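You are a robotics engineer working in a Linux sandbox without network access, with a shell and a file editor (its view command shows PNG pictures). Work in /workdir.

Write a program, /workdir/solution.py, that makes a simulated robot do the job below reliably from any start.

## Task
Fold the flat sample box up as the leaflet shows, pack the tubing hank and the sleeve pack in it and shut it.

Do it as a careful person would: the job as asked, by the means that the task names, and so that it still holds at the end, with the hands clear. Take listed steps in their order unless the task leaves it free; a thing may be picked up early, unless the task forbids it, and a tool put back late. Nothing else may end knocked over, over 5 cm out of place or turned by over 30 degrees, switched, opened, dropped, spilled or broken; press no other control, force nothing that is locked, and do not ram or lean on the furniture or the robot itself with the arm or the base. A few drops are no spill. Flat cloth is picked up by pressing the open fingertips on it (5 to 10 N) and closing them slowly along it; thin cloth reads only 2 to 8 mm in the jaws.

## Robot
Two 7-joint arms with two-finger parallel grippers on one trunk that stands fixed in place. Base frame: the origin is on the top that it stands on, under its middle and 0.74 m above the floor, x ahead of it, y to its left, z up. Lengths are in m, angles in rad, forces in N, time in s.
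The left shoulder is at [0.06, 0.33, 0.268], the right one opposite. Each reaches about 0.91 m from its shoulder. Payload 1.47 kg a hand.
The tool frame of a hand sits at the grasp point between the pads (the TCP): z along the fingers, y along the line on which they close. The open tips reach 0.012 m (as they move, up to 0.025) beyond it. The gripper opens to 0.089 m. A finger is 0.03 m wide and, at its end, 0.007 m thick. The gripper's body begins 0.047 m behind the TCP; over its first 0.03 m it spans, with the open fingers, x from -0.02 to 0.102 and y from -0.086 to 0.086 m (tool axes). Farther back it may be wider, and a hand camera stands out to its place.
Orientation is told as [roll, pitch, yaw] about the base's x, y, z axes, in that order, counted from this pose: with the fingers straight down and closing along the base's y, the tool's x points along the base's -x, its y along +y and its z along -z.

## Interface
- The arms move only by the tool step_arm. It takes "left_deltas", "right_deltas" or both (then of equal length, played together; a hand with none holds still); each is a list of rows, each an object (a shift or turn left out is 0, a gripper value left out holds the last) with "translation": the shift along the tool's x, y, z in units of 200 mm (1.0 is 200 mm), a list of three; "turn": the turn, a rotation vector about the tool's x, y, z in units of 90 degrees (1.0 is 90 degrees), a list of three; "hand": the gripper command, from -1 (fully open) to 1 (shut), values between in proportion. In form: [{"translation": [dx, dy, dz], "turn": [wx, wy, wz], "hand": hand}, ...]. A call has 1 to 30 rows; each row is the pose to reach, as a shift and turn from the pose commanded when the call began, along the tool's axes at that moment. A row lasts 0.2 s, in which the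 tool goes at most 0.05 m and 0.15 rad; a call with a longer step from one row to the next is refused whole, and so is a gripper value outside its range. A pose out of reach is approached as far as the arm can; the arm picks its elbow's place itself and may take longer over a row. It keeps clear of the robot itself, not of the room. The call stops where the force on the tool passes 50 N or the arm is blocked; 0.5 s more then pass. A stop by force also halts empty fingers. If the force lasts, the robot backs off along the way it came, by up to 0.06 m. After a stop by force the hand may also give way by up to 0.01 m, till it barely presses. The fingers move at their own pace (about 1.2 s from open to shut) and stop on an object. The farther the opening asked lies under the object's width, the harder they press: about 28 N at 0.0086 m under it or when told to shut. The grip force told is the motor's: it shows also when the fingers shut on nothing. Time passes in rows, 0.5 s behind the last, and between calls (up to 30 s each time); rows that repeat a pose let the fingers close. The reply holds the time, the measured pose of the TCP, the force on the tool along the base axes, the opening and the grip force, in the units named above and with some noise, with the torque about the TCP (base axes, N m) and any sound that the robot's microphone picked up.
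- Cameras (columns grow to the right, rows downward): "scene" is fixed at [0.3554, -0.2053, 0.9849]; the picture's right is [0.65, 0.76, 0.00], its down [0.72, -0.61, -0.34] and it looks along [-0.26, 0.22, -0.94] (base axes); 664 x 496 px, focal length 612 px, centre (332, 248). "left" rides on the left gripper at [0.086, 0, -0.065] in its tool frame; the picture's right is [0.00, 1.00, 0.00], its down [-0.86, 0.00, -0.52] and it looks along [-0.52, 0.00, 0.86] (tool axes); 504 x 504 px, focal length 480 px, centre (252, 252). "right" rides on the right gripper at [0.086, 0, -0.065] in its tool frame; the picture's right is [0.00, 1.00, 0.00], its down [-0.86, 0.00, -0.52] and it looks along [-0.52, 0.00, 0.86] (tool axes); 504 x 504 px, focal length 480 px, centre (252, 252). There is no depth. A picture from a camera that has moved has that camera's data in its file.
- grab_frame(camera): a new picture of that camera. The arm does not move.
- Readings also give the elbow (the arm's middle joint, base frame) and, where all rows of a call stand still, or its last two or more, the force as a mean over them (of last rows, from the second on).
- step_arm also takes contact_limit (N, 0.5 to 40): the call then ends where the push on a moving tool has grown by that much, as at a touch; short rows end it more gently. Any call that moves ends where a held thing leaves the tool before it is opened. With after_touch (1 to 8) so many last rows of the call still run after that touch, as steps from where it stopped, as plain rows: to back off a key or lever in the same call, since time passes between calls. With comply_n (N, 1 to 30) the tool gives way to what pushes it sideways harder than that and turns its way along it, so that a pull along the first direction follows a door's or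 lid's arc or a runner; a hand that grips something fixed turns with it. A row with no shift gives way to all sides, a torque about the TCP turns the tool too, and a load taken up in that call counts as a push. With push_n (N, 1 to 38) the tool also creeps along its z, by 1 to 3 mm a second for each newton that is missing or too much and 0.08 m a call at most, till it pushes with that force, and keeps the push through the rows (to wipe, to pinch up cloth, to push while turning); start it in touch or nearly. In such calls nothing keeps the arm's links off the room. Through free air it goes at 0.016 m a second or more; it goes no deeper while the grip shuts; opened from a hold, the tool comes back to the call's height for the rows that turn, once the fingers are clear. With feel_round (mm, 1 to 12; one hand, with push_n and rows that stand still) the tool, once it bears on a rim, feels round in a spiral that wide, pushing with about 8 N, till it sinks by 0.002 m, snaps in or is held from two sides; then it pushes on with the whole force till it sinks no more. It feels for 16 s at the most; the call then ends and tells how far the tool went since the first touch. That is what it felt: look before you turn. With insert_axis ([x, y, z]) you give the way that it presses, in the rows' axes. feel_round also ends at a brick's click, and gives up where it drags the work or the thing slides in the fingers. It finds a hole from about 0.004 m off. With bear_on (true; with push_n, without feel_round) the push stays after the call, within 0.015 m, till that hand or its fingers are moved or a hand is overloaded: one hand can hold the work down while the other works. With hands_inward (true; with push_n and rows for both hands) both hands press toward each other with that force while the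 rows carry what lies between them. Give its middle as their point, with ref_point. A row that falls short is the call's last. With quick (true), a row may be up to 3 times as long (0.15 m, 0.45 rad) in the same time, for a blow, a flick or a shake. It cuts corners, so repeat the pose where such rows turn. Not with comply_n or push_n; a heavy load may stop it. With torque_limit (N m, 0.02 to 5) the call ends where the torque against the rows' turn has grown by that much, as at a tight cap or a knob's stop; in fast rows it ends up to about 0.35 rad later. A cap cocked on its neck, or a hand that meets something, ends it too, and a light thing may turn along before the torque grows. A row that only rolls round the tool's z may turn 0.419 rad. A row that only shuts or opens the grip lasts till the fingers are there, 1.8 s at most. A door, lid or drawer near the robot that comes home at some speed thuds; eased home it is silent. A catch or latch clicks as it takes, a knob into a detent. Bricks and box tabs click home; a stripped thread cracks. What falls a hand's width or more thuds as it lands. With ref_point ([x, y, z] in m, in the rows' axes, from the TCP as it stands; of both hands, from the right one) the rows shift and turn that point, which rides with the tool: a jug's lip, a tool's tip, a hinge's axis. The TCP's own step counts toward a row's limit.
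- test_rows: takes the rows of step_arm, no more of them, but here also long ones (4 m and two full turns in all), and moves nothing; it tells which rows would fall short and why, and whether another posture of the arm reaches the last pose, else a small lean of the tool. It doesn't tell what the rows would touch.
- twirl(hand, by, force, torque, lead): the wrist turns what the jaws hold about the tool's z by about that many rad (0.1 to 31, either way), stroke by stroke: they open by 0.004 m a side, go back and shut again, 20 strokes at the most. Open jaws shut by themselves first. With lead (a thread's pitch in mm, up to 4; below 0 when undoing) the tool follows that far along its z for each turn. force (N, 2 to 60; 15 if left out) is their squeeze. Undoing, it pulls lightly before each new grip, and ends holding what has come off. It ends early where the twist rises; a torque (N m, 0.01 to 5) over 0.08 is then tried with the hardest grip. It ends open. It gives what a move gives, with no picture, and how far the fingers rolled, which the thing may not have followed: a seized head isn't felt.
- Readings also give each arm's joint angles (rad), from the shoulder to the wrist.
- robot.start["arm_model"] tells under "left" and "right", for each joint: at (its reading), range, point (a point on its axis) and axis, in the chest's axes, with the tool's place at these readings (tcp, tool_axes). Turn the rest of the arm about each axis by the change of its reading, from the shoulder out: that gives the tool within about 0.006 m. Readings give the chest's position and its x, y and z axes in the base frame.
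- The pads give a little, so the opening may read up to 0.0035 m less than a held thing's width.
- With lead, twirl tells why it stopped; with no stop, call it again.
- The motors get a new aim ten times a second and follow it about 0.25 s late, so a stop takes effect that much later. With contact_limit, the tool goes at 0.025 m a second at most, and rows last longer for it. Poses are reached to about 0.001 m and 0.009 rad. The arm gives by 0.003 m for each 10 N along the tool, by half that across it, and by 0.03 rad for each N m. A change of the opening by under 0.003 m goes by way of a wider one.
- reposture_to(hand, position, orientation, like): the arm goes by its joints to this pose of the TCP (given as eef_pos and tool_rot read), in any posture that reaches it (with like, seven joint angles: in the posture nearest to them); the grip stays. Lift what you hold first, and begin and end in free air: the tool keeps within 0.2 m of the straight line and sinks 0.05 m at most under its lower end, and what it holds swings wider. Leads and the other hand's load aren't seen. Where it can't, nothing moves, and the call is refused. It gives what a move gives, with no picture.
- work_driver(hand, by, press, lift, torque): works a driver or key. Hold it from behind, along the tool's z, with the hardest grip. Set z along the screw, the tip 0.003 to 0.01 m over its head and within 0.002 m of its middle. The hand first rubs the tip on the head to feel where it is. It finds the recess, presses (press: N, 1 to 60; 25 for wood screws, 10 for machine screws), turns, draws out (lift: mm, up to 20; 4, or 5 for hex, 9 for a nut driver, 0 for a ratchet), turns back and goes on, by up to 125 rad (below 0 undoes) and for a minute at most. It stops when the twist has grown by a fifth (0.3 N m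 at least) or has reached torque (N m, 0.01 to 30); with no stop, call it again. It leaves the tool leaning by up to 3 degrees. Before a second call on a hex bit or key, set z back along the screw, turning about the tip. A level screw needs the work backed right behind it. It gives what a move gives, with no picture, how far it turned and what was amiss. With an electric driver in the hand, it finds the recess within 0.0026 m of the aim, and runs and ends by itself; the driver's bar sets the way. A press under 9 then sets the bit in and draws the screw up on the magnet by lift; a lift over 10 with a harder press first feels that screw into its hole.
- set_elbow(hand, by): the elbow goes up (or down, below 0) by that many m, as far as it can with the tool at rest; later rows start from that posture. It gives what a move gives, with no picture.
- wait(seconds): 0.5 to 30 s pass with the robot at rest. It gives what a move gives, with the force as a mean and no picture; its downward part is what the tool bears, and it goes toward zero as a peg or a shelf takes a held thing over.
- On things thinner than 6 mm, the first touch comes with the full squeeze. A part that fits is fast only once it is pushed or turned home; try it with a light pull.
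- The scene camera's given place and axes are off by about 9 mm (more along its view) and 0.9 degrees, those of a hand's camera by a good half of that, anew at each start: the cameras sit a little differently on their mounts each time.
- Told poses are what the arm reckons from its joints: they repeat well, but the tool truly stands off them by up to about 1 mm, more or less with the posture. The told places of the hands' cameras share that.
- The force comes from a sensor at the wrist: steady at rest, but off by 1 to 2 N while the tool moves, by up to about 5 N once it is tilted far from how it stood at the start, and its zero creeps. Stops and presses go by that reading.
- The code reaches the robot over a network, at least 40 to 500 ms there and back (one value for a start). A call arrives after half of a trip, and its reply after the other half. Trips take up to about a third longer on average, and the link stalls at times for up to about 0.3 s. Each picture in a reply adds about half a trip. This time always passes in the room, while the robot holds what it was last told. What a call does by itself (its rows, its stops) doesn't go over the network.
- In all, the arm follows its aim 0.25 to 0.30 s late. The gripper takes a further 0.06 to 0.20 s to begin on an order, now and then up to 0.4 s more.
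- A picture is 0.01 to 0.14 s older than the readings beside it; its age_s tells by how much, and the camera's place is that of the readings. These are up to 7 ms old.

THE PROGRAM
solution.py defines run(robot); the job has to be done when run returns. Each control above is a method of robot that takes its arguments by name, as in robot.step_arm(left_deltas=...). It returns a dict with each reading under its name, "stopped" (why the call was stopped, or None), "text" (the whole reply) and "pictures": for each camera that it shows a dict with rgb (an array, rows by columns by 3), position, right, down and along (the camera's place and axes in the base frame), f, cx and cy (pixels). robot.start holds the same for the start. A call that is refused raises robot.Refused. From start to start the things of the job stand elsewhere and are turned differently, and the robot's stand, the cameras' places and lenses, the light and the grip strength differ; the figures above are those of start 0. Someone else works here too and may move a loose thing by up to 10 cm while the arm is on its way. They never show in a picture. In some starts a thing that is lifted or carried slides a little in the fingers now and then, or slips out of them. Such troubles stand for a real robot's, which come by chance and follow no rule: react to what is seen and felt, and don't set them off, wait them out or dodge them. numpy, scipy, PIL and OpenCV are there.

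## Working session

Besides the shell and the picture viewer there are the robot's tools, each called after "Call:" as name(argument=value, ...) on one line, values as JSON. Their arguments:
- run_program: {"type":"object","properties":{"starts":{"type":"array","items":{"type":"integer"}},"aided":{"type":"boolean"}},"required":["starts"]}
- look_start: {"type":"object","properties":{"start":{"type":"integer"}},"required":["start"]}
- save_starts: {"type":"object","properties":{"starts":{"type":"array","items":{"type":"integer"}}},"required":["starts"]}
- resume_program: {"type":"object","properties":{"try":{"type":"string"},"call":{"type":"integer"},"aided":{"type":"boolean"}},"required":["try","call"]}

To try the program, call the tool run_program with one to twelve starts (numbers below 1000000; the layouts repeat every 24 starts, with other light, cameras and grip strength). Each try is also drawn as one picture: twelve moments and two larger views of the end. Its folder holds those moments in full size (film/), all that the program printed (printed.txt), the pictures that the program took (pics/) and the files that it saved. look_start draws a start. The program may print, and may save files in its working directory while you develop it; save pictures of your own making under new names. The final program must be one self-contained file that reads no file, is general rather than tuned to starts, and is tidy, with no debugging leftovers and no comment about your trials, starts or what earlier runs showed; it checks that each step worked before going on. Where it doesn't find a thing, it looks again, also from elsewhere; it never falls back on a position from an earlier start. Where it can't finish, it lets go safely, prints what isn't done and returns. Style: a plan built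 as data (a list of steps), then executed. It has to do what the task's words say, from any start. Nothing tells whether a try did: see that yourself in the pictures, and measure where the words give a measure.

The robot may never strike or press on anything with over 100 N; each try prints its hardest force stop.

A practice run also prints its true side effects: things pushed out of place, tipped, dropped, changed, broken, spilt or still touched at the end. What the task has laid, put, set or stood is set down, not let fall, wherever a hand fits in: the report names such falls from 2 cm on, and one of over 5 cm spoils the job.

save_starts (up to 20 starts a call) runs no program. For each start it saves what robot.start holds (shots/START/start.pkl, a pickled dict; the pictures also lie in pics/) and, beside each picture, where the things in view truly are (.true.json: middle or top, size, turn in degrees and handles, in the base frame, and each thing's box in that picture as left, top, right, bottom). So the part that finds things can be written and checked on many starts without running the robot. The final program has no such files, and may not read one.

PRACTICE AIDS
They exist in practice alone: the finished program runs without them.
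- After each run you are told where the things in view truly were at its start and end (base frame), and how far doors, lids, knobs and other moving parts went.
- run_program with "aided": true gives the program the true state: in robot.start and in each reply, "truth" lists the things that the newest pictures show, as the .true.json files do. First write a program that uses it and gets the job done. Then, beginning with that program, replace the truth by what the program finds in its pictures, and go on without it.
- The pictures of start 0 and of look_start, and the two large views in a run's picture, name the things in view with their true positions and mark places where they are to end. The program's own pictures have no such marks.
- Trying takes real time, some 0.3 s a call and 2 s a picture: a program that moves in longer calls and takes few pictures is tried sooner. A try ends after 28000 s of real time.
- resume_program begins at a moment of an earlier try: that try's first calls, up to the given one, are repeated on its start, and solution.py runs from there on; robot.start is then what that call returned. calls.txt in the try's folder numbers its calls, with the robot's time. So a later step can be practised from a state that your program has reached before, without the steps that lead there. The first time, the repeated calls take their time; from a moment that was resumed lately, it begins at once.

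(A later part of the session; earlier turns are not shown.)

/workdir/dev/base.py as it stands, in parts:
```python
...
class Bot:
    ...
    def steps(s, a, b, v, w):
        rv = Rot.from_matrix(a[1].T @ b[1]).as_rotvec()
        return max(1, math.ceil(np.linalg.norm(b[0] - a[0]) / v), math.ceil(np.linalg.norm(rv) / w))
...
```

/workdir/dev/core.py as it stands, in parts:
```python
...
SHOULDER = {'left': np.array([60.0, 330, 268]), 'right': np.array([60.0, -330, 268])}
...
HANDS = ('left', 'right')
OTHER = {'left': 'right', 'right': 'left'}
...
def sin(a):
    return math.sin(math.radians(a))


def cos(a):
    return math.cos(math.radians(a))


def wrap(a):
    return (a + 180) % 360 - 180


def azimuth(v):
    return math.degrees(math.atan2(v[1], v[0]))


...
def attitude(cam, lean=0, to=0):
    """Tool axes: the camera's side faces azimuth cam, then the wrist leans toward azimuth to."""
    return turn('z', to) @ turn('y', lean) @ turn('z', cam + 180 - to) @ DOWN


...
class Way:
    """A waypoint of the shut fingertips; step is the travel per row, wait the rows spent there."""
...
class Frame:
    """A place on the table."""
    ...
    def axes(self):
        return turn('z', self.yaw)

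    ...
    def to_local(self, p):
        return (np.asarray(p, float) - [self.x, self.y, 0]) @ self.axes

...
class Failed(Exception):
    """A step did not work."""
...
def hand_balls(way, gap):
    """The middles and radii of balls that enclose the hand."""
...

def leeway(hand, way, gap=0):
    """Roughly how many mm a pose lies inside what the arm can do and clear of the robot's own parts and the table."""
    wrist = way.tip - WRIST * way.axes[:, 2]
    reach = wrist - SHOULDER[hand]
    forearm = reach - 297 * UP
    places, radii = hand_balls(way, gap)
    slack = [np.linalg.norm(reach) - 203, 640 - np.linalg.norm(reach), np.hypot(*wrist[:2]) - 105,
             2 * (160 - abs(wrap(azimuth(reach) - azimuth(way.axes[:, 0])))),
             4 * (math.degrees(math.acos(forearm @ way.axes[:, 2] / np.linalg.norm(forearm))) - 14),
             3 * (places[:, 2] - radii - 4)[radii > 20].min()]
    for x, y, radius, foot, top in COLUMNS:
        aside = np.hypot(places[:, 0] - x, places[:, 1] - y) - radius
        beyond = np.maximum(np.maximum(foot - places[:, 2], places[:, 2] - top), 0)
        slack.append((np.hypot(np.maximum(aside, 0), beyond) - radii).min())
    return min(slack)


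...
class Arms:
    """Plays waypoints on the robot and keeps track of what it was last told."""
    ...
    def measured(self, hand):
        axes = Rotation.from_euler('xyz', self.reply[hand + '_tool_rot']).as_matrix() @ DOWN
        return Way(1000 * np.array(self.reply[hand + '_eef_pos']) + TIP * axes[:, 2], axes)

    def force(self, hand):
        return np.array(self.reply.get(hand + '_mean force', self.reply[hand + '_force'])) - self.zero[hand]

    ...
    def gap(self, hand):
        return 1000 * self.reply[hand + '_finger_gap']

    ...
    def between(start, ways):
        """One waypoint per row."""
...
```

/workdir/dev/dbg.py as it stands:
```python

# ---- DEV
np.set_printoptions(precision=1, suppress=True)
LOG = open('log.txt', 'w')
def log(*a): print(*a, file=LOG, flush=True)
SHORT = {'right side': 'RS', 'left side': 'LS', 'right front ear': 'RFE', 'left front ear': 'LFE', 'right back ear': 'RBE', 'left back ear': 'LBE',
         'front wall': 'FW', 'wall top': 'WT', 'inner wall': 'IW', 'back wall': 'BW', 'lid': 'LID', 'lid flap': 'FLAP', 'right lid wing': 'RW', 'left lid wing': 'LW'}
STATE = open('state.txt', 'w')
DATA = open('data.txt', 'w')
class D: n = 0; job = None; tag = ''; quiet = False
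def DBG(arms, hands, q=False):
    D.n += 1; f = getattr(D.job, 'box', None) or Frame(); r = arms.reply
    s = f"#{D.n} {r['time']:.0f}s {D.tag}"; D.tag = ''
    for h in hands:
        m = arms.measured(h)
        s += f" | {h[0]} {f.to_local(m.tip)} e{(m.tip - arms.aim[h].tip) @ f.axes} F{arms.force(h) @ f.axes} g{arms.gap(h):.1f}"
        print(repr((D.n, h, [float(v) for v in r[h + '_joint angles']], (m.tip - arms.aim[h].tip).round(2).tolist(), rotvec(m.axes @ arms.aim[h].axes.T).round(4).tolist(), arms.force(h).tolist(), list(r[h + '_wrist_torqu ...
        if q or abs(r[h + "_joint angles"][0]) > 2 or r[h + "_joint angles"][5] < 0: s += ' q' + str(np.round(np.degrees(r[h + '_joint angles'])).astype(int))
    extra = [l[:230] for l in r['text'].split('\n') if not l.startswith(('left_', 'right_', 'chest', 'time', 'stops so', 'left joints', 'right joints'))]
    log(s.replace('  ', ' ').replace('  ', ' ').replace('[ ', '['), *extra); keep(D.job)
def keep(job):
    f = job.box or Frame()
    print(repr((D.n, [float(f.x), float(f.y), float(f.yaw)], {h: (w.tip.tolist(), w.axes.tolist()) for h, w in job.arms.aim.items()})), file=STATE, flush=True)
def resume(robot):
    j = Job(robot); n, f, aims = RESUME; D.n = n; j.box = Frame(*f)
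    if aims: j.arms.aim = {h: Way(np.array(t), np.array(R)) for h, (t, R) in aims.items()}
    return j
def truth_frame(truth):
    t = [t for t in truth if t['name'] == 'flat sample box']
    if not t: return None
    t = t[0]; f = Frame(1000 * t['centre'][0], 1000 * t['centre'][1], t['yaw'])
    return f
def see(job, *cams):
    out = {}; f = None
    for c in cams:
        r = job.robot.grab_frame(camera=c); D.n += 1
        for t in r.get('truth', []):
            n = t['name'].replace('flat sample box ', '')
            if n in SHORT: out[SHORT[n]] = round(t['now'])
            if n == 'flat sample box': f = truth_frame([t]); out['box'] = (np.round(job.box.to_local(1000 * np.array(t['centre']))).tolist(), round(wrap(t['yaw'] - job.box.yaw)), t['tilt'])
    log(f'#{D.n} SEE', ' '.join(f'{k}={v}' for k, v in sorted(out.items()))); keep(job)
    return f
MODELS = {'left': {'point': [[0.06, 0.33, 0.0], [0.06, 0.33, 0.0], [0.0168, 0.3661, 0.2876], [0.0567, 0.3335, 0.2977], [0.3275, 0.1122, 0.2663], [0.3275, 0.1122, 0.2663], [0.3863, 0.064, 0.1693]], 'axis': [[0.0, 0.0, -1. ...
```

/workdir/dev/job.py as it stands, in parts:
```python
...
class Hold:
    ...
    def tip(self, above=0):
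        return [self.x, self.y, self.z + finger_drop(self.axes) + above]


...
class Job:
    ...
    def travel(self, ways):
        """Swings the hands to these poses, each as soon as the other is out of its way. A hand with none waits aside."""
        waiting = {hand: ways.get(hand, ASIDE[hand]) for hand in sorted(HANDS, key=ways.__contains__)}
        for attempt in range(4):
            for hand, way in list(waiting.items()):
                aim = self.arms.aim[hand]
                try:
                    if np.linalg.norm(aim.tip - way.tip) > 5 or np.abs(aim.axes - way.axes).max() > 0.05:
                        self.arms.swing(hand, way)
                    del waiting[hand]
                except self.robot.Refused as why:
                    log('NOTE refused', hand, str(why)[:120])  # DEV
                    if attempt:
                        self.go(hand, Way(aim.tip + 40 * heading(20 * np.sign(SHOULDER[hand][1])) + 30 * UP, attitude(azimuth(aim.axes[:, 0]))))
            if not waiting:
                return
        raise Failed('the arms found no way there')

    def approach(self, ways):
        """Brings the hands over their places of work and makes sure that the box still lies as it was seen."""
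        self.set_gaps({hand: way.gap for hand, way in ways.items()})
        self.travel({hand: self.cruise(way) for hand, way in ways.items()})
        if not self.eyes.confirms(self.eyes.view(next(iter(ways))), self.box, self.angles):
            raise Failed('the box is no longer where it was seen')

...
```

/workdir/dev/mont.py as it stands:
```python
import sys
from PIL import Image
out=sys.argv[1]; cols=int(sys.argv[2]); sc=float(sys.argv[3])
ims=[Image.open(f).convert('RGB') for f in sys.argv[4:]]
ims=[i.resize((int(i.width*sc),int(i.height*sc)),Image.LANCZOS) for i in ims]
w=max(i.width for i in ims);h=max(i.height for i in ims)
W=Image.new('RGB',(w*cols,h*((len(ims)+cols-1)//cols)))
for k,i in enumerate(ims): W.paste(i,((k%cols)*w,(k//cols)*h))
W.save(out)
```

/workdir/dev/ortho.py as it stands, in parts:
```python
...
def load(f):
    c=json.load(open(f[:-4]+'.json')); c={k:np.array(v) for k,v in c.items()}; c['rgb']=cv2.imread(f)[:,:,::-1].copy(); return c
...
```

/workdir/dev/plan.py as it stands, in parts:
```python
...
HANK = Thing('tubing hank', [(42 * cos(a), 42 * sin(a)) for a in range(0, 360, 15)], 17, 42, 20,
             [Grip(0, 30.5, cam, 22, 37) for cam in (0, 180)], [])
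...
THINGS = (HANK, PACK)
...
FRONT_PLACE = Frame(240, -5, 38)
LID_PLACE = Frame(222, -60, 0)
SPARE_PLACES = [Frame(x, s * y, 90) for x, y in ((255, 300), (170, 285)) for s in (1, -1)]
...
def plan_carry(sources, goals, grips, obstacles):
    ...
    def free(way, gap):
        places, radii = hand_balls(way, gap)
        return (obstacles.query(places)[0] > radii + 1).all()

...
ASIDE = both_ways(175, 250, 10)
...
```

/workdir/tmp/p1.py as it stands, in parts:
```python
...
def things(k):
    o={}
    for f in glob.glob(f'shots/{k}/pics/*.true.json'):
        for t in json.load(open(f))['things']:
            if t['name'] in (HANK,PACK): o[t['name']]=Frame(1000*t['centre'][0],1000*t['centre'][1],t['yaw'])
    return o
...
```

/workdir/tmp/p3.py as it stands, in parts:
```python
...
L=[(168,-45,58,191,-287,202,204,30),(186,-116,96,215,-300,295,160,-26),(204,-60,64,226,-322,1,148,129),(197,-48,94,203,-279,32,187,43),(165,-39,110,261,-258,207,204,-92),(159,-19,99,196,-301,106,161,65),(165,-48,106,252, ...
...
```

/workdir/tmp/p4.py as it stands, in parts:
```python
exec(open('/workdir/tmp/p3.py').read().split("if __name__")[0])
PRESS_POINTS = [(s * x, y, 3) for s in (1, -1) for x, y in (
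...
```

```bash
                    *[at(end, a) for a in (150, 120, 90, 70)], at(end, 70, 65, 30))
        self.go(hand, *[self.at([side * x, 0, z], axes, step=step, wait=wait) for x, z, step, wait in (
            (120, 65, 40, 0), (120, 33, 40, 0), (108, 33, 10, 0), (96.5, 33, 3, 5), (106, 33, 3, 0), (115, 70, 40, 0))])

    def raise_front_wall(self, top, wall, hold):
        """Bends the wall's top over first, so that it gives way there later, then lifts the wall by that fold."""
        self.begin(top.hand, self.beside(top)(top.length + 7, 0), hold)
        flat = self.angles[top.panel] < 15
        if flat:
            self.lift_edge(top)
        if self.angles[wall.panel] < 15:
            if self.angles[top.panel] < 40:
                self.get_behind(top, flat)
                self.push_over(top, 115)
            self.lift_edge(wall, clear=32)
        else:
            self.go(wall.hand, self.beside(wall)(70, 70), self.beside(wall)(70, 12), self.beside(wall)(25, 12, step=8))
        at = self.beside(wall)
        self.go(wall.hand, at(2, 30, step=3, wait=2), at(50, 30, step=12), at(60, 60))

    def roll_in(self, hold, gap=29):
        """Takes the front wall between the open jaws, stands it up, pinches the inner wall down and presses its tabs home."""
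        def astride(y, z, lean, **options):
            middle = np.array([-10, y + gap / 2 * cos(lean), z + gap / 2 * sin(lean)])
            return self.at(middle, attitude(0, lean, -90), gap=gap, **options)

        def at(y, z, **options):
            return self.at([-10, y, z], attitude(0), **options)

        self.begin('right', astride(-150, 50, 55), hold)
        self.arms.sounds = ''
        if self.angles['inner wall'] < 80:
            self.go('right', astride(-150, 50, 55), astride(-135, 28, 55), astride(-110, 26, 55, step=10), astride(-67, 27, 55, step=4, wait=2))
            self.go('right', *[astride(y, z, lean, step=2) for y, z, lean in ((-66.5, 24, 42), (-66, 20, 33), (-65.5, 15, 15), (-66, 14, 0))])
            self.go('right', astride(-67, 9, 0, step=1.5), astride(-67, 2, 0, step=1.5, wait=2))
            for opening, y in ((19, -57.5), (12, -60), (6, -60.5), (0, -60.5)):
                self.go('right', at(y, 3.5, gap=opening, step=1.5, wait=4))
            seated = self.arms.gap('right') < 12
            self.box = self.box.moved(y=self.box.to_local(self.arms.measured('right').tip)[1] + 61)
            self.go('right', at(-61, 3.5, gap=36 if seated else FULL_GAP))
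            self.go('right', at(-61, 80, step=12))
            if not seated:
                raise Failed('the inner wall did not go down')
        self.go('right', at(-58, 80), at(-58, 60, gap=0, wait=3), at(-58, 47, step=4, wait=2), at(-58, 35, step=1, wait=4), at(-58, 70, step=10))
        if 'click' not in self.arms.sounds:
            raise Failed('the tabs did not click home')

    def raise_back_wall(self, hold):
        """Lifts the lid by its flap till a finger fits behind it, and sweeps it up with the back wall."""
        def on_flap(back, up=9, pull=0, **options):
            return self.at(on_panel('lid', {'back wall': back}, [25, 220.5 + pull, up]), attitude(0, back, -90), **options)

        def behind(back, lid, step):
            axes, angles = attitude(90, 20, 90), {'back wall': back, 'lid': lid}
            if back + lid < 70:
                edge = on_panel('lid', angles, [40, 222, 0])
                corner = edge + min(25, (edge[2] - 3 - 31 * sin(20)) / cos(20)) * axes[:, 2]
            else:
                corner = on_panel('lid', angles, [40, 197, 0])
            return self.at(corner + 15.5 * axes[:, 0], axes, step=step, gap=0)

        first = max(7, round(self.angles['back wall']) - 5)
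        start = behind(first, 0, 40).shifted(8 * heading(self.box.yaw + 90))
        flat = self.angles['back wall'] < 9
        self.begin('left', on_flap(0, 60, 4, gap=36) if flat else start, hold, 22, 0)
        if flat:
            self.go('left', on_flap(0, 60, 4), on_flap(0, 9, 4, step=15))
            self.go('left', on_flap(0, gap=0, step=1, wait=4))
            self.go('left', *[on_flap(a, pull=min(2.5, a / 4), step=10) for a in range(2, 43, 4)], *[on_flap(a, step=15) for a in range(40, 15, -4)])
            self.go('left', on_flap(16, 9, 3, gap=36, step=1, wait=3))
            self.go('left', on_flap(16, 55, 3, step=15), start.shifted(85 * UP))
        self.go('left', start, *[behind(a, 0, 12) for a in range(first + 3, 90, 5)], behind(90, 0, 12), replace(behind(90, 6, 8), wait=3),
                *[behind(a, 0, 20) for a in range(90, 24, -10)], behind(30, 0, 20).shifted(30 * heading(self.box.yaw + 90)))

    def shut_lid(self, hold, gap=76):
        """With the jaws open across the lid, the rear finger folds it down while the front one tucks the flap in."""
        def astride(back, lid, along, lean, step=40, wait=0):
            axes, angles = attitude(180, lean, 90), {'back wall': back, 'lid': lid}
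            if back + lid + lean < 90:
                rear = on_panel('lid', angles, [10, 222, 0]) + (118 - along) * axes[:, 2]
            else:
                rear = on_panel('lid', angles, [10, 103 + along, 0])
            return self.at(rear - gap / 2 * axes[:, 1] + shortening(gap) * axes[:, 2], axes, gap=gap, step=step, wait=wait)

        back, lid = self.angles['back wall'] - 8, max(0, self.angles['lid'] - 8)
        start = astride(back, lid, 92, 0).shifted(8 * heading(self.box.yaw + 90))
        self.begin('left', start, hold, 27, 2)
        self.go('left', start, *[astride(row[0], max(lid, row[1]), *row[2:]) for row in CLOSING if row[0] > back + 2])

    # ---- the things

    def obstacles(self, thing):
        box = self.box.to_base(box_points(self.angles))
        others = [place.to_base(spread(other.outline, other.height)) for other, place in self.things.items() if other is not thing]
        return cKDTree(np.concatenate([box[box[:, 2] > 5], *others]))

    def floor_under(self, place):
        return 3 * bool((np.abs(self.box.to_local([place.x, place.y, 0])[:2]) < (80, 62)).all())

    def put_aside(self, thing):
        source = self.seek(thing)
        spare = [place for place in SPARE_PLACES if not any(place.near(at, 105) for other, at in self.things.items() if other is not thing)]
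        for place in sorted(spare, key=lambda place: place.y * source.y < 0):
            for grips in (thing.grips, thing.awkward_grips):
                plan = plan_carry(thing.turned(source), [place.moved(yaw=a) for a in (0, 180)], grips, self.obstacles(thing))
                if plan:
                    return self.carry(thing, *plan)
        raise Failed(f'no hand can take the {thing.name}')

    def pack(self, thing, x, y, yaws):
        goals = [self.box.moved(x, y, yaw) for yaw in yaws]
        plan = plan_carry(thing.turned(self.seek(thing)), goals, thing.grips, self.obstacles(thing))
        if not plan:
            self.put_aside(thing)
            raise Failed(f'the {thing.name} had to be laid where a hand can take it to the box')
        self.carry(thing, *plan)
        self.withdraw()
        place = self.eyes.find(self.views(AT_BOX), thing)
        if not place or not place.near(goals[0], 12):
            raise Failed(f'the {thing.name} does not lie in its place in the box')
        self.packed.add(thing)

    def carry(self, thing, hand, grip, lean, source, goal, clear):
        log('NOTE carry', hand, grip, lean, round(source.yaw), round(goal.yaw), round(clear))  # DEV
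        self.set_gaps({hand: grip.opening})
        self.travel({hand: self.cruise(grip.way(source, lean))})
        seen = self.eyes.find([self.eyes.view(hand)], thing)
        if not seen or not seen.near(source, 12):
            raise Failed(f'the {thing.name} is no longer where it was seen')
        source = replace(source, x=seen.x, y=seen.y)
        taken = grip.way(source, lean, self.floor_under(source))
        self.go(hand, taken.shifted(50 * UP))
        self.lower({hand: [replace(taken, wait=1)]})
        self.go(hand, replace(taken, gap=grip.width - 8))
        if abs(self.arms.gap(hand) - grip.width + 1) > 5:
            raise Failed(f'the fingers did not get the {thing.name}')
        hold = self.eyes.hold(hand, thing)
        laid = replace(grip, askew=0).way(goal, lean, self.floor_under(goal))
        arc = round_shoulder(hand, taken.shifted(clear * UP), laid.shifted(clear * UP))
        for leg, way_back in (([replace(arc[0], step=10, wait=3)], []), (arc, arc[::-1])):
            self.go(hand, *leg, holding=True)
            if not self.arms.holds(hand):
                raise Failed(f'the {thing.name} slipped out of the fingers')
            if np.linalg.norm(self.eyes.hold(hand, thing) - hold) > 40:
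                self.set_down(hand, grip, [way.shifted(20 * UP) for way in way_back], taken)
                raise Failed(f'the {thing.name} slid in the fingers')
        self.set_down(hand, grip, [], laid)
        self.things[thing] = goal

    def set_down(self, hand, grip, ways, place):
        self.go(hand, *ways, replace(place, tip=np.array([*place.tip[:2], min(self.arms.aim[hand].tip[2], place.tip[2] + 55)]), step=15), holding=True)
        self.go(hand, place.shifted(0.5 * UP, wait=1), holding=True, contact_limit=6)
        self.set_gaps({hand: grip.width + 9})
E
cat > dev/steps.py <<'E'


# ---------------------------------------------------------------- the plan

ON_FLOOR_LEFT = Hold('right', -26, 20, attitude(205, 30, 205), 0)
ON_FLOOR_RIGHT = Hold('left', 26, 20, attitude(-25, 30, -25), 180)
ON_FLOOR_BACK = Hold('left', 5, 26, attitude(60, 32, 60), -90)
ON_FLOOR_FRONT = Hold('right', 20, -8, attitude(-90, 20, -90), 90)
ON_LID_RIGHT = Hold('right', 26, 172, attitude(0, 28, 0), 180)
ON_LID_LEFT = Hold('left', -26, 172, attitude(180, 28, 180), 0)
ON_LID_FRONT = Hold('right', 25, 130, attitude(0, 28, -90), 90)
ON_SIDE_TOP = Hold('right', 92.7, -30, attitude(0, 28, 0), 180, z=29)

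PLAN = [
    Step('find the blank, the hank and the pack', Job.survey),
    Step('raise the right side', Job.fold, (Crease('right side', 'left', 0, 81.5, 39, 20, -15), ON_FLOOR_LEFT, 164),
         SIDES_PLACE, {'right side': 87}),
    Step('raise the left side', Job.fold, (Crease('left side', 'right', 180, 81.5, 39, -20, 15), ON_FLOOR_RIGHT, 164),
         SIDES_PLACE, {'left side': 87}),
    Step('fold the right ears in', Job.fold_ears, (1, ON_FLOOR_LEFT), SIDES_PLACE, {'right front ear': 90, 'right back ear': 90}),
    Step('fold the left ears in', Job.fold_ears, (-1, ON_FLOOR_RIGHT), SIDES_PLACE, {'left front ear': 90, 'left back ear': 90}),
    Step('raise the front wall', Job.raise_front_wall,
         (Crease('wall top', 'right', -90, 103.2, 43.3, 0, 15), Crease('front wall', 'right', -90, 64, 40.7, 0, 15), ON_FLOOR_BACK),
         FRONT_PLACE, {'front wall': 41, 'wall top': 52}),
    Step('roll the inner wall in', Job.roll_in, (ON_FLOOR_BACK,), FRONT_PLACE, {'front wall': 89, 'wall top': 84, 'inner wall': 95}),
    Step('fold the left wing', Job.fold, (Crease('left wing', 'left', 180, 77, 30, -172, -15), ON_LID_RIGHT, 166),
         LID_PLACE, {'left wing': 89}),
    Step('fold the flap', Job.fold, (Crease('flap', 'left', 90, 221, 30.5, -25, -15), ON_LID_FRONT, 131), LID_PLACE, {'flap': 66}),
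    Step('fold the right wing', Job.fold, (Crease('right wing', 'right', 0, 77, 30, 172, 15), ON_LID_LEFT, 166),
         LID_PLACE, {'right wing': 89}),
    Step('raise the back wall', Job.raise_back_wall, (ON_FLOOR_FRONT,), LID_PLACE, {'back wall': 38}),
    Step('pack the tubing hank', Job.pack, (HANK, -25, 2, (-90, -50, -130, 90)), LID_PLACE),
    Step('pack the sleeve pack', Job.pack, (PACK, 44, 2, (90, -90)), LID_PLACE),
    Step('shut the lid', Job.shut_lid, (ON_SIDE_TOP,), LID_PLACE, {'back wall': 89, 'lid': 92, 'flap': 88}),
]


def run(robot):
    job = Job(robot)
    for index, step in enumerate(PLAN):
        if index < D.first: continue  # DEV
        D.step = index  # DEV
        try:
            job.carry_out(step)
        except (Failed, robot.Refused) as why:
            print(f'Stopped, as {why}. Not done: ' + '; '.join(rest.name for rest in PLAN[index:]) + '.')
            log('NOTE STOPPED', step.name, why)  # DEV
            return
    print('The box is folded, packed and shut.')
E
cat > dev/stub.py <<'E'


class Eyes:
    """DEV stub: the truth."""
    def __init__(self, robot, arms): self.robot, self.arms = robot, arms
    def view(self, hand): return shoot(self.robot, self.arms, hand)
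    def calibrate(self, views): return D.box
    def follow(self, views, box, angles, expect):
        log(f'#{D.n} SEE', true_state(box)); return D.box, {k: D.angles.get(k, 0) for k in angles}
    def confirms(self, view, box, angles): return D.box.near(box, 5)
    def find(self, views, thing):
        for v in views[::-1]:
            for t in v['truth']:
                if t['name'] == thing.name: return Frame(1000 * t['centre'][0], 1000 * t['centre'][1], t['yaw'])
    def hold(self, hand, thing):
        t = [t for t in self.view(hand)['truth'] if t['name'] == thing.name]; m = self.arms.measured(hand)
        if not t: return np.full(3, 99.)
        p = (1000 * np.array(t[0]['centre']) - m.tip) @ m.axes; log('NOTE hold', p, t[0]['tilt'], round(self.arms.gap(hand), 1)); return 6 * p
E
python3 - <<'E'
s=open('/workdir/dev/core.py').read()
s=s.replace("from dataclasses import dataclass, replace","from dataclasses import dataclass, field, replace").replace("from scipy.spatial.transform","from scipy.spatial import cKDTree\nfrom scipy.spatial.transform")
s=s.replace('''    @staticmethod
    def between''','''    def holds(self, hand):
        """Whether something keeps the fingers from closing as far as they were told to."""
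        return self.order[hand] is not None and self.gap(hand) > self.order[hand] + 1.2

    @staticmethod
    def between''')
open('/workdir/dev/core.py','w').write(s)
E
grep -n "g[0-9]" runs/072_start15/log.txt | sed -n '1,20p' | cut -c1-170; grep -o "g[0-9.]*" runs/072_start15/log.txt | sort | uniq -c | sort -k1nr | head -30 | tr '\n' ' '
```

```text
2:#1 4s | l [269. -134.6 249.4] e[0. 0. 0.] F[0.3 0.3 0.2] g88.7 q[31 -32 0 139 0 74 31]
3:#2 7s | r [-139.1 -176.9 249.9] e[0. 0. 0.] F[0.3 0.1 0.1] g88.7 q[20 -39 -1 143 -1 76 19]
5:#6 9s | l [268.5 -134.3 249.9] e[-0.5 0.3 0.5] F[0.2 0.4 0.2] g88.7
6:#7 10s | l [262. 106.4 120. ] e[0. 0. 0.] F[0.2 0.3 0.1] g88.7 q[58 -47 9 167 12 79 10]
7:#8 12s | l [260.9 105.4 7.3] e[-0.4 -0.5 -0. ] F[0.3 0.1 0.1] g88.7
8:#9 13s | l [260.9 105.4 7.4] e[-0.4 -0.5 0.1] F[0. 0.2 0.2] g69.9
9:#10 15s | l [260.9 105.5 21.5] e[-0.5 -0.4 0.2] F[-0.1 0.2 -0.7] g69.9
10:#11 18s | l [389.6 -47. 21.6] e[-0.4 -0.5 0.3] F[-0.2 -0. -0.3] g69.9
11:#12 20s | l [389.1 -46.9 8. ] e[-0.9 -0.4 0.2] F[0. 0. -0.6] g69.9
12:#13 21s | l [389.1 -46.9 8. ] e[-0.9 -0.4 0.2] F[-0. -0. -0.3] g79.2
13:#14 23s | l [388.9 -46.7 107.4] e[-1.1 -0.2 0.1] F[-0.2 0.2 -0.6] g79.2
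14:#15 24s | l [388.5 -47. 150.2] e[-1.5 -0.5 0.2] F[-0.1 -0. -0.3] g79.2
15:#16 25s | l [227. -119.2 150.3] e[0. 0. 0.] F[0.1 0.1 -0.2] g79.2 q[29 -26 10 151 5 56 35]
16:#17 26s | r [-139. -177.1 249.9] e[0.1 -0.2 0. ] F[0.2 0. 0.1] g88.7
17:#18 27s | r [-91.2 -152.6 149.5] e[0. 0. 0.] F[0.2 0.1 -0.1] g88.7 q[27 -34 2 156 1 57 29]
19:#20 30s | r [78.7 -34.7 75.2] e[-1.3 0.3 0.2] F[0.7 1.8 -0.5] g0.0 q[124 -32 -54 172 65 -17 4] | l [119.7 -134.4 75.2] e[-0.3 0.6 0.2] F[-0. 0.2 0.2] g0.0
20:#21 31s | r [101.7 -34.4 11.5] e[-0.3 0.6 0.8] F[0.3 1. -0.8] g0.0 q[163 -43 -101 169 36 -39 15]
21:#22 33s | r [101.3 -34.4 5. ] e[-0.7 0.6 1.3] F[-0.1 0.5 0.3] g0.0 q[165 -45 -104 169 34 -41 15]
22:#23 34s | r [101.2 -34.7 3.3] e[2.5 1.4 6.1] F[1.7 1.7 11.6] g0.0 q[165 -47 -105 169 32 -42 15]
23:#24 36s | r [101.1 -34.7 3. ] e[2.9 2.6 8.3] F[1.7 3.5 17.8] g0.0 q[165 -48 -105 169 32 -43 15]
    168 g0.0       8 g69.9       7 g79.2       7 g88.7       5 g       5 g76.4       4 g19.9       4 g30.0       4 g31.2       4 g35.9       3 g3.2       3 g36.9       3 g76.0       3 g88.0       3 g9.7       2 g26.4       2 g29.6       2 g35.5       2 g9.1       1 g16.7       1 g24.3       1 g26.0       1 g4.4       1 g4.7       1 g76.8       1 g77.1       1 g78.5       1 g78.8 
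```

```bash
cd /workdir && python3 - <<'E'
old=open('dev/dbg.py').read()
models=old[old.index('MODELS = '):]
open('dev/dbg_old.py','w').write(old)
open('dev/dbg.py','w').write('''

# ---- DEV
import pickle, traceback
np.set_printoptions(precision=1, suppress=True)
LOG = open('log.txt', 'w')
def log(*a):
    print(*a, file=LOG, flush=True)
    if a[0] == 'ACT': keep()
SHORT = {'right side': 'RS', 'left side': 'LS', 'right front ear': 'RFE', 'left front ear': 'LFE', 'right back ear': 'RBE', 'left back ear': 'LBE',
         'front wall': 'FW', 'wall top': 'WT', 'inner wall': 'IW', 'back wall': 'BW', 'lid': 'LID', 'flap': 'FLAP', 'right wing': 'RW', 'left wing': 'LW'}
STATE = open('state.txt', 'w'); VIEWS = open('views.txt', 'w')
class D: n = 0; job = None; first = 0; step = 0; box = None; tilt = 0; angles = {}; things = {}; pics = 0
def DBG(arms, hands, q=False):
    f = D.job.box or Frame(); r = arms.reply
    s = f"#{D.n} {r['time']:.0f}s"
    for h in hands:
        m = arms.measured(h)
        s += f" | {h[0]} {f.to_local(m.tip)} e{(m.tip - arms.aim[h].tip) @ f.axes} F{arms.force(h) @ f.axes} g{arms.gap(h):.1f}"
        if abs(r[h + "_joint angles"][0]) > 2.4 or r[h + "_joint angles"][5] < 0: s += ' q' + str(np.round(np.degrees(r[h + '_joint angles'])).astype(int))
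    extra = [l[:230] for l in r['text'].split('\\n') if not l.startswith(('left_', 'right_', 'chest', 'time', 'stops so', 'left joints', 'right joints'))]
    log(s.replace('  ', ' ').replace('  ', ' ').replace('[ ', '['), *extra)
def tup(f): return f and (float(f.x), float(f.y), float(f.yaw))
def keep():
    j = D.job
    print(repr((D.n, D.step, tup(j.box), {k: float(v) for k, v in j.angles.items()}, {t.name: tup(f) for t, f in j.things.items()}, [t.name for t in j.packed],
                {h: np.array(v).tolist() for h, v in getattr(j.eyes, 'mounts', {}).items()})), file=STATE, flush=True)
def note_truth(truth):
    for t in truth:
        n = t['name'].replace('flat sample box ', '').replace('lid flap', 'flap').replace('lid wing', 'wing')
        if n in SHORT: D.angles[n] = t['now']
        if n == 'flat sample box': D.box = Frame(1000 * t['centre'][0], 1000 * t['centre'][1], t['yaw']); D.tilt = t['tilt']
        if n in ('tubing hank', 'sleeve pack'): D.things[n] = (*[round(1000 * v) for v in t['centre']], t['yaw'], t['tilt'])
def true_state(box):
    if D.box is None: return ''
    return ' '.join(f'{SHORT[k]}={v:.0f}' for k, v in sorted(D.angles.items()) if abs(v) > 1) + f' box={box.to_local([D.box.x, D.box.y, 0])[:2]} {wrap(D.box.yaw - box.yaw):.1f} t{D.tilt}'
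def shoot(robot, arms, hand): return robot.grab_frame(camera=hand)
class Counting:
    def __init__(self, robot): self._r = robot; self.start = robot.start; self.Refused = robot.Refused
    def __getattr__(self, name):
        def call(**k):
            D.n += 1; r = getattr(self._r, name)(**k)
            if name == 'grab_frame':
                note_truth(r.get('truth', [])); a = D.job.arms; j = D.job; D.pics += 1
                print(repr(dict(n=D.n, pic=D.pics, hand=k['camera'], step=D.step, by=[f.name for f in traceback.extract_stack()][-6:-1], box=tup(D.box), tilt=D.tilt, angles=D.angles, things=D.things,
                                belief=(tup(j.box), {k: round(float(v), 1) for k, v in j.angles.items()}),
                                hands={h: (a.measured(h).tip.round(2).tolist(), a.measured(h).axes.round(5).tolist(), round(a.gap(h), 1)) for h in HANDS})), file=VIEWS, flush=True)
            return r
        return call
_run, _Job = run, Job
RESUME = None
def run(robot):
    global Job
    note_truth(robot.start.get('truth', []))
    robot = Counting(robot)
    if RESUME:
        D.n, D.first, box, angles, things, packed, mounts = RESUME; robot.start = robot.wait(seconds=0.5); by = {t.name: t for t in THINGS}
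        job = _Job(robot); job.box = Frame(*box); job.angles = angles; job.things = {by[k]: Frame(*v) for k, v in things.items()}; job.packed = {by[k] for k in packed}
        if mounts: job.eyes.mounts = {h: np.array(v) for h, v in mounts.items()}
        init = _Job.__init__; _Job.__init__ = lambda self, r: (self.__dict__.update(job.__dict__), setattr(D, 'job', self), None)[-1]
    try: _run(robot)
    except Exception as e: log('NOTE CRASH', repr(e)[:100], [(f.name, f.lineno) for f in traceback.extract_tb(e.__traceback__)][1:][-4:])
'''+models)
E
cat > dev/mk.sh <<'E'
#!/bin/bash
# EYES=stub mk.sh [run call] ; EXTRA=file appended
cd /workdir
{ cat dev/core.py dev/model.py dev/plan.py dev/${EYES:-eyes}.py dev/job.py dev/steps.py dev/dbg.py $EXTRA
if [ -n "$1" ]; then echo "RESUME = $(grep "^($2, " $(find runs/$1* -name state.txt) | tail -1)"; fi
} > ${OUT:-solution.py}
python3 -m py_compile ${OUT:-solution.py}; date
E
cat > dev/fake.py <<'E'
"""dry run: leeway of every waypoint"""
import os, sys; os.chdir('/workdir/tmp')
exec(open('/workdir/tmp/p3.py').read().split('\n')[2])
src=open('/workdir/tmp/dry.py').read(); exec(src)
import time
class Rob:
    class Refused(Exception): pass
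    start={}
REC=[]
def init(self, robot):
    self.aim={h:Way(np.array([390.,s*150,310]),attitude(0)) for h,s in zip(HANDS,(1,-1))}; self.order=dict.fromkeys(HANDS); self.sounds=''; self.g=dict.fromkeys(HANDS,88.7); self.carry=None
def rec(self,h):
    w=self.aim[h]; g=self.order[h] or 0; p,r=hand_balls(w,g); o=OTHER[h]; p2,r2=hand_balls(self.aim[o],self.order[o] or 0)
    hh=(np.linalg.norm(p[:,None]-p2,axis=2)-r[:,None]-r2).min()
    q=LEAF.to_local(p); leaf=np.where(abs(q[:,0])<210+r,np.where(q[:,2]<265+r,(-96.5-q[:,1]+q[:,2]*.728)*.81-r,999),999).min()
    REC.append((D.act,h,leeway(h,w,g),hh,leaf,w.tip.round()))
def go(self,paths,holding=False,**o):
    P={h:Arms.between(self.aim[h],w) for h,w in paths.items()}; n=max(map(len,P.values())); D.t+=n*.2+.7*(1+n//30)
    for k in range(n):
        for h in P:
            w=P[h][min(k,len(P[h])-1)]; self.aim[h]=w
            if w.gap is not None: self.order[h]=w.gap
        if k%3==0 or k==n-1:
            for h in P: rec(self,h)
    self.sounds+='click'; return True
def swing(self,h,w): self.aim[h]=w; rec(self,h); D.t+=2
Arms.__init__=init; Arms.go=go; Arms.swing=swing; Arms.press=lambda s,w:None; Arms.tare=lambda s,h:None; Arms.force=lambda s,h:np.array([0,0,9.])
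Arms.measured=lambda s,h:s.aim[h]; Arms.gap=lambda s,h:(s.order[h] or 0)+(7 if s.order[h] in (14,32,62,0) else 0); Arms.holds=lambda s,h:s.order[h] in (14,32,62)
def log(*a):
    if a[0]=='ACT': D.act=' '.join(a[1:]).strip()
    elif a[0].startswith('NOTE'): print('   ',*[str(x).replace('Grip','') for x in a[1:]])
class Eyes:
    def __init__(s,*a): pass
    def view(s,h): D.pics+=1
    def calibrate(s,v): return Frame(*LAY[:3])
    def follow(s,v,box,angles,expect): return box,{**angles,**expect}
    def confirms(s,*a): return True
    def find(s,v,t): return D.job.things.get(t) or (Frame(*LAY[3:5]) if t is HANK else Frame(*LAY[5:]))
    def hold(s,*a): return np.zeros(2)
for i in map(int,sys.argv[1:]):
    LAY=L[i]; LEAF={17:Frame(514,70,-84),18:Frame(509,149,-85)}.get(i,Frame(5000,0,-90)); REC.clear(); D.t=0; D.pics=0; t0=time.time(); print('LAYOUT',i); _run(Rob())
    for act in dict.fromkeys(r[0] for r in REC):
        R=[r for r in REC if r[0]==act]; a=min(R,key=lambda r:r[2]); b=min(r[3] for r in R); c=min(r[4] for r in R)
        if len(sys.argv)==2 or a[2]<8 or b<0 or c<25: print(f'  {act:28} leeway {a[2]:.0f} {a[1]} {a[5]} hands {b:.0f} leaflet {min(c,999):.0f}')
    print('  sim',round(D.t),'pics',D.pics,'cpu',round(time.time()-t0))
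E
EYES=stub OUT=tmp/dry.py bash dev/mk.sh && python3 dev/fake.py 17
```

```text
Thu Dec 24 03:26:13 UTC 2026
LAYOUT 17
    right (x=0, y=0, cam=0, width=40, opening=64, askew=0) -15 346 270 17
    left (x=0, y=30.5, cam=0, width=22, opening=37, askew=0) -15 240 -90 150
    right (x=0, y=0, cam=90, width=70, opening=88, askew=0) 10 270 270 17
pack: the sleeve pack had to be laid where a hand can take it to the box
    pack the sleeve pack had to be laid where a hand can take it to the box
    right (x=0, y=0, cam=90, width=70, opening=88, askew=0) 10 270 270 17
pack: the sleeve pack had to be laid where a hand can take it to the box
    pack the sleeve pack had to be laid where a hand can take it to the box
    right (x=0, y=0, cam=90, width=70, opening=88, askew=0) 10 270 270 17
pack: the sleeve pack had to be laid where a hand can take it to the box
    pack the sleeve pack had to be laid where a hand can take it to the box
    right (x=0, y=0, cam=90, width=70, opening=88, askew=0) 10 270 270 17
pack: the sleeve pack had to be laid where a hand can take it to the box
    pack the sleeve pack had to be laid where a hand can take it to the box
Stopped, as four attempts did not do it. Not done: pack the sleeve pack; shut the lid.
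    pack the sleeve pack four attempts did not do it
  survey                       leeway 66 left [314. -99. 266.] hands 24 leaflet 195
  put_aside sleeve pack        leeway 12 right [  39. -151.    6.] hands 133 leaflet 210
  move_box                     leeway 12 right [143. -44.   2.] hands 45 leaflet 60
  fold right side              leeway 48 left [228. 144.  -0.] hands 26 leaflet 133
  fold left side               leeway 48 right [ 228. -144.   -0.] hands 26 leaflet 110
  fold_ears                    leeway 1 right [155. -75.   6.] hands 17 leaflet 55
  raise_front_wall wall top front wall leeway 17 left [228.  19.   8.] hands 48 leaflet 64
  roll_in                      leeway 17 left [228.  19.   8.] hands 23 leaflet 39
  fold left wing               leeway 17 left [ 91. 112.  -0.] hands -24 leaflet 42
  fold flap                    leeway 16 left [247. 215.  -0.] hands 32 leaflet 102
  fold right wing              leeway 15 left [196. 112.  35.] hands -36 leaflet 15
  raise_back_wall              leeway 8 left [262. 175.   8.] hands 19 leaflet 101
  pack tubing hank             leeway 31 left [254. 315.   6.] hands 91 leaflet 147
  pack sleeve pack             leeway 41 right [ 255. -300.    5.] hands 133 leaflet 210
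  sim 734 pics 91 cpu 4
```

```bash
cd /workdir && ls runs/022_start17/pics runs/022_start18/pics | tr '\n' ' ' && python3 dev/mont.py tmp/m.png 4 0.6 runs/022_start17/pics/*.png
```

```text
runs/022_start17/pics: 000_left.json 000_left.png 000_right.json 000_right.png 000_scene.json 000_scene.png 004_left.json 004_left.png 005_right.json 005_right.png  runs/022_start18/pics: 000_left.json 000_left.png 000_right.json 000_right.png 000_scene.json 000_scene.png 004_left.json 004_left.png 005_right.json 005_right.png 
```

View /workdir/tmp/m.png

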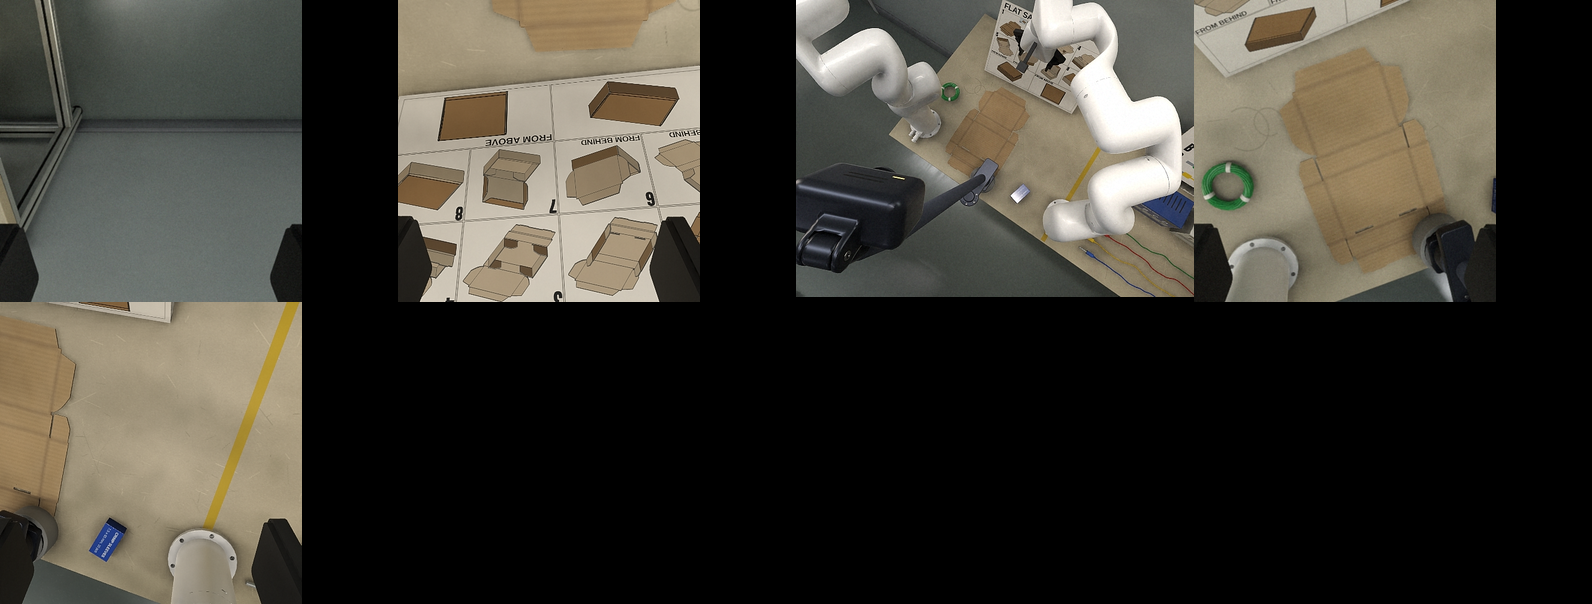

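```bash
cd /workdir && cat > tmp/leaf.py <<'E'
import cv2,json,numpy as np
for s in (17,18):
  for cam in ('right','left'):
    im=cv2.imread(f'runs/022_start{s}/pics/000_{cam}.png',0); c=json.load(open(f'runs/022_start{s}/pics/000_{cam}.json'))
    L=cv2.createLineSegmentDetector().detect(im)[0][:,0]; L=L[np.hypot(*(L[:,:2]-L[:,2:]).T)>70]
    R=np.array([c['right'],c['down'],c['along']])
    ray=lambda p:np.array([(p[0]-c['cx'])/c['f'],(p[1]-c['cy'])/c['f'],1])@R
    out=[]
    for l in L:
        n=np.cross(ray(l[:2]),ray(l[2:])); n/=np.linalg.norm(n); w=np.array([np.cos(np.radians(-84.5)),np.sin(np.radians(-84.5)),0])
        if abs(n@w)>.5:
            d=np.cross(n,w); d*=np.sign(d[2]); out.append(round(float(np.degrees(np.arctan2(d[0],d[2])))))
    print(s,cam,np.round(c['position'],2),out)
E
python3 tmp/leaf.py
```

```text
17 right [0.3  0.06 0.38] [30, -33, 28, 30, 30, 30, 1, 1]
17 left [0.1  0.71 0.41] [74, 74, 74, 74, 82, 0, 81, -82, 0, 0, 75, 0, 74, 0, 82, 0, 82]
18 right [ 0.3  -0.07  0.4 ] [3, 31, 81, 33, 29, 30, 30, 27, 26, 0]
18 left [0.17 0.68 0.33] [75, 75, 75, 1, 74, -81, 1, 3, 82, 75, 76, 1, 1, 1, 1]
```

```bash
cd /workdir && python3 - <<'E'
s=open('dev/plan.py').read()
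s=s.replace("> radii + 1).all()","> radii - 2).all()").replace("LID_PLACE = Frame(222, -60, 0)","LID_PLACE = Frame(210, -60, 0)")
open('dev/plan.py','w').write(s)
s=open('dev/core.py').read()
s=s.replace('''def leeway(''','''def apart(one, other):
    """The room between two hands in these poses."""
    (places, radii), (others, other_radii) = hand_balls(one, 0), hand_balls(other, 0)
    return (np.linalg.norm(places[:, None] - others, axis=2) - radii[:, None] - other_radii).min()


def leeway(''',1)
open('dev/core.py','w').write(s)
s=open('dev/job.py').read()
old=s[s.index("        waiting = {hand: ways.get"):s.index("    def approach(")]
new='''        waiting = {hand: ways.get(hand, ASIDE[hand]) for hand in HANDS}
        for attempt in range(4):
            for hand in sorted(waiting, key=lambda hand: -apart(waiting[hand], self.arms.aim[OTHER[hand]])):
                aim, way = self.arms.aim[hand], waiting[hand]
                try:
                    if np.linalg.norm(aim.tip - way.tip) > 5 or np.abs(aim.axes - way.axes).max() > 0.05:
                        self.arms.swing(hand, way)
                    del waiting[hand]
                except self.robot.Refused as why:
                    log('NOTE refused', hand, str(why)[:120])  # DEV
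                    if attempt:
                        self.go(hand, Way(aim.tip + [35, 0, 30] + SHOULDER[hand] * [0, 0.05, 0], attitude(azimuth(aim.axes[:, 0]))))
            if not waiting:
                return
        raise Failed('the arms found no way there')

'''
s=s.replace(old,new)
open('dev/job.py','w').write(s)
s=open('dev/fake.py').read()
s=s.replace("q[:,2]*.728)*.81","q[:,2]*.577)*.866")
open('dev/fake.py','w').write(s)
E
EYES=stub OUT=tmp/dry.py bash dev/mk.sh && python3 dev/fake.py 17 && python3 dev/fake.py 18 0 2 10 12 20 22 | cut -c1-150
cat > tmp/leaf2.py <<'E'
import cv2,json,numpy as np
for s in (17,18):
    im=cv2.imread(f'runs/022_start{s}/pics/000_right.png',0); c=json.load(open(f'runs/022_start{s}/pics/000_right.json'))
    L=cv2.createLineSegmentDetector().detect(im)[0][:,0]; L=L[np.hypot(*(L[:,:2]-L[:,2:]).T)>100]
    R=np.array([c['right'],c['down'],c['along']]); P=np.array(c['position'])*1000
    def gp(p):
        r=np.array([(p[0]-c['cx'])/c['f'],(p[1]-c['cy'])/c['f'],1])@R; return (P-r*P[2]/r[2])[:2].round()
    print(s,sorted([(gp(l[:2]).tolist(),gp(l[2:]).tolist()) for l in L])[:5])
E
python3 tmp/leaf2.py
```

```text
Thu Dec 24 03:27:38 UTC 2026
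LAYOUT 17
    right (x=0, y=0, cam=0, width=40, opening=64, askew=0) -15 346 270 17
    left (x=0, y=30.5, cam=0, width=22, opening=37, askew=0) -15 240 -90 150
    right (x=0, y=0, cam=90, width=70, opening=88, askew=0) 10 270 90 64
The box is folded, packed and shut.
  survey                       leeway 66 left [314. -99. 266.] hands 24 leaflet 173
  put_aside sleeve pack        leeway 12 right [  39. -151.    6.] hands 133 leaflet 189
  move_box                     leeway 12 right [143. -44.   2.] hands 99 leaflet 52
  fold right side              leeway 48 left [228. 144.  -0.] hands 26 leaflet 137
  fold left side               leeway 48 right [ 228. -144.   -0.] hands 26 leaflet 112
  fold_ears                    leeway 1 right [155. -75.   6.] hands 17 leaflet 55
  raise_front_wall wall top front wall leeway 17 left [228.  19.   8.] hands 48 leaflet 62
  roll_in                      leeway 17 left [228.  19.   8.] hands 23 leaflet 30
  fold left wing               leeway 16 left [ 79. 112.  -0.] hands 24 leaflet 49
  fold flap                    leeway 6 left [235. 215.  -0.] hands 32 leaflet 109
  fold right wing              leeway 15 left [184. 112.  35.] hands 24 leaflet 15
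  raise_back_wall              leeway -3 left [250. 175.   8.] hands 19 leaflet 105
  pack tubing hank             leeway 31 left [254. 315.   6.] hands 100 leaflet 142
  pack sleeve pack             leeway 41 right [ 255. -300.    5.] hands 133 leaflet 133
  shut_lid                     leeway 64 left [220. -76.  39.] hands 9 leaflet 23
  sim 706 pics 80 cpu 4
LAYOUT 18
    right (x=0, y=0, cam=90, width=70, opening=88, askew=0) 10 -118 270 17
    left (x=0, y=30.5, cam=0, width=22, opening=37, askew=0) 10 280 -90 150
    right (x=0, y=0, cam=90, width=70, opening=88, askew=0) 10 270 90 64
The box is folded, packed and shut.
  move_box                     leeway 8 right [ 133. -132.    2.] hands 89 leaflet 68
  fold_ears                    leeway 1 left [155.  75.   6.] hands 17 leaflet 58
  fold flap                    leeway 6 left [235. 215.  -0.] hands 32 leaflet 110
  fold right wing              leeway 15 left [184. 112.  35.] hands 24 leaflet 18
  raise_back_wall              leeway -3 left [250. 175.   8.] hands 19 leaflet 109
  shut_lid                     leeway 64 left [220. -76.  39.] hands 9 leaflet 22
  sim 685 pics 77 cpu 3
LAYOUT 0
    left (x=0, y=0, cam=90, width=70, opening=88, askew=0) 10 210 270 17
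    right (x=0, y=30.5, cam=0, width=22, opening=37, askew=0) 20 0 -90 64
    left (x=0, y=0, cam=90, width=70, opening=88, askew=0) 10 270 90 150
The box is folded, packed and shut.
  fold_ears                    leeway 1 right [155. -75.   6.] hands 17 leaflet 999
  fold flap                    leeway 6 left [235. 215.  -0.] hands 32 leaflet 999
  raise_back_wall              leeway -3 left [250. 175.   8.] hands 19 leaflet 999
  sim 618 pics 68 cpu 1
LAYOUT 2
    left (x=0, y=0, cam=0, width=40, opening=64, askew=0) 10 309 270 17
    right (x=0, y=30.5, cam=0, width=22, opening=37, askew=0) -15 240 -50 64
    left (x=0, y=0, cam=90, width=70, opening=88, askew=0) 10 270 90 150
The box is folded, packed and shut.
  put_aside sleeve pack        leeway 7 left [255. 300.   5.] hands 133 leaflet 999
  fold_ears                    leeway 1 right [155. -75.   6.] hands 17 leaflet 999
  fold flap                    leeway 6 left [235. 215.  -0.] hands 32 leaflet 999
  raise_back_wall              leeway -3 left [250. 175.   8.] hands 19 leaflet 999
  sim 617 pics 68 cpu 2
LAYOUT 10
    left (x=-18, y=0, cam=0, width=40, opening=80, askew=-24) 10 81 270 17
    right (x=0, y=30.5, cam=0, width=22, opening=37, askew=0) 10 0 -50 64
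    left (x=0, y=0, cam=90, width=70, opening=88, askew=0) 10 270 90 150
The box is folded, packed and shut.
  put_aside sleeve pack        leeway 1 left [255. 318.   5.] hands 133 leaflet 999
  fold_ears                    leeway 1 right [155. -75.   6.] hands 17 leaflet 999
  fold flap                    leeway 6 left [235. 215.  -0.] hands 32 leaflet 999
  raise_back_wall              leeway -3 left [250. 175.   8.] hands 19 leaflet 999
  sim 637 pics 71 cpu 3
LAYOUT 12
    left (x=0, y=0, cam=90, width=70, opening=88, askew=0) 10 262 270 17
    right (x=0, y=30.5, cam=0, width=22, opening=37, askew=0) -15 240 -50 64
    left (x=0, y=0, cam=90, width=70, opening=88, askew=0) 10 270 90 150
The box is folded, packed and shut.
  fold_ears                    leeway 1 right [155. -75.   6.] hands 17 leaflet 999
  fold flap                    leeway 6 left [235. 215.  -0.] hands 32 leaflet 999
  raise_back_wall              leeway -3 left [250. 175.   8.] hands 19 leaflet 999
  sim 637 pics 71 cpu 2
LAYOUT 20
    left (x=0, y=0, cam=90, width=70, opening=88, askew=0) 10 161 270 17
    right (x=0, y=30.5, cam=0, width=22, opening=37, askew=0) 10 340 -90 64
    left (x=0, y=0, cam=90, width=70, opening=88, askew=0) 10 270 90 150
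The box is folded, packed and shut.
  fold_ears                    leeway 1 right [155. -75.   6.] hands 17 leaflet 999
  fold flap                    leeway 6 left [235. 215.  -0.] hands 32 leaflet 999
  raise_back_wall              leeway -3 left [250. 175.   8.] hands 19 leaflet 999
  sim 616 pics 68 cpu 2
LAYOUT 22
    left (x=0, y=0, cam=90, width=70, opening=88, askew=0) 34 -77 270 17
    right (x=0, y=30.5, cam=180, width=22, opening=37, askew=0) 20 200 -90 64
    left (x=0, y=0, cam=90, width=70, opening=88, askew=0) 10 270 90 150
The box is folded, packed and shut.
  fold_ears                    leeway 1 right [155. -75.   6.] hands 17 leaflet 999
  fold flap                    leeway 6 left [235. 215.  -0.] hands 32 leaflet 999
  raise_back_wall              leeway -3 left [250. 175.   8.] hands 19 leaflet 999
  sim 619 pics 68 cpu 1
17 [([401.0, 255.0], [444.0, -152.0]), ([408.0, 256.0], [418.0, 160.0]), ([416.0, 161.0], [406.0, 256.0]), ([422.0, 137.0], [431.0, 230.0]), ([436.0, -19.0], [450.0, -145.0])]
18 [([414.0, 141.0], [433.0, -71.0]), ([434.0, -71.0], [961.0, -42.0]), ([436.0, -2.0], [428.0, 84.0]), ([492.0, 116.0], [501.0, 13.0]), ([517.0, 74.0], [648.0, 122.0])]
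```

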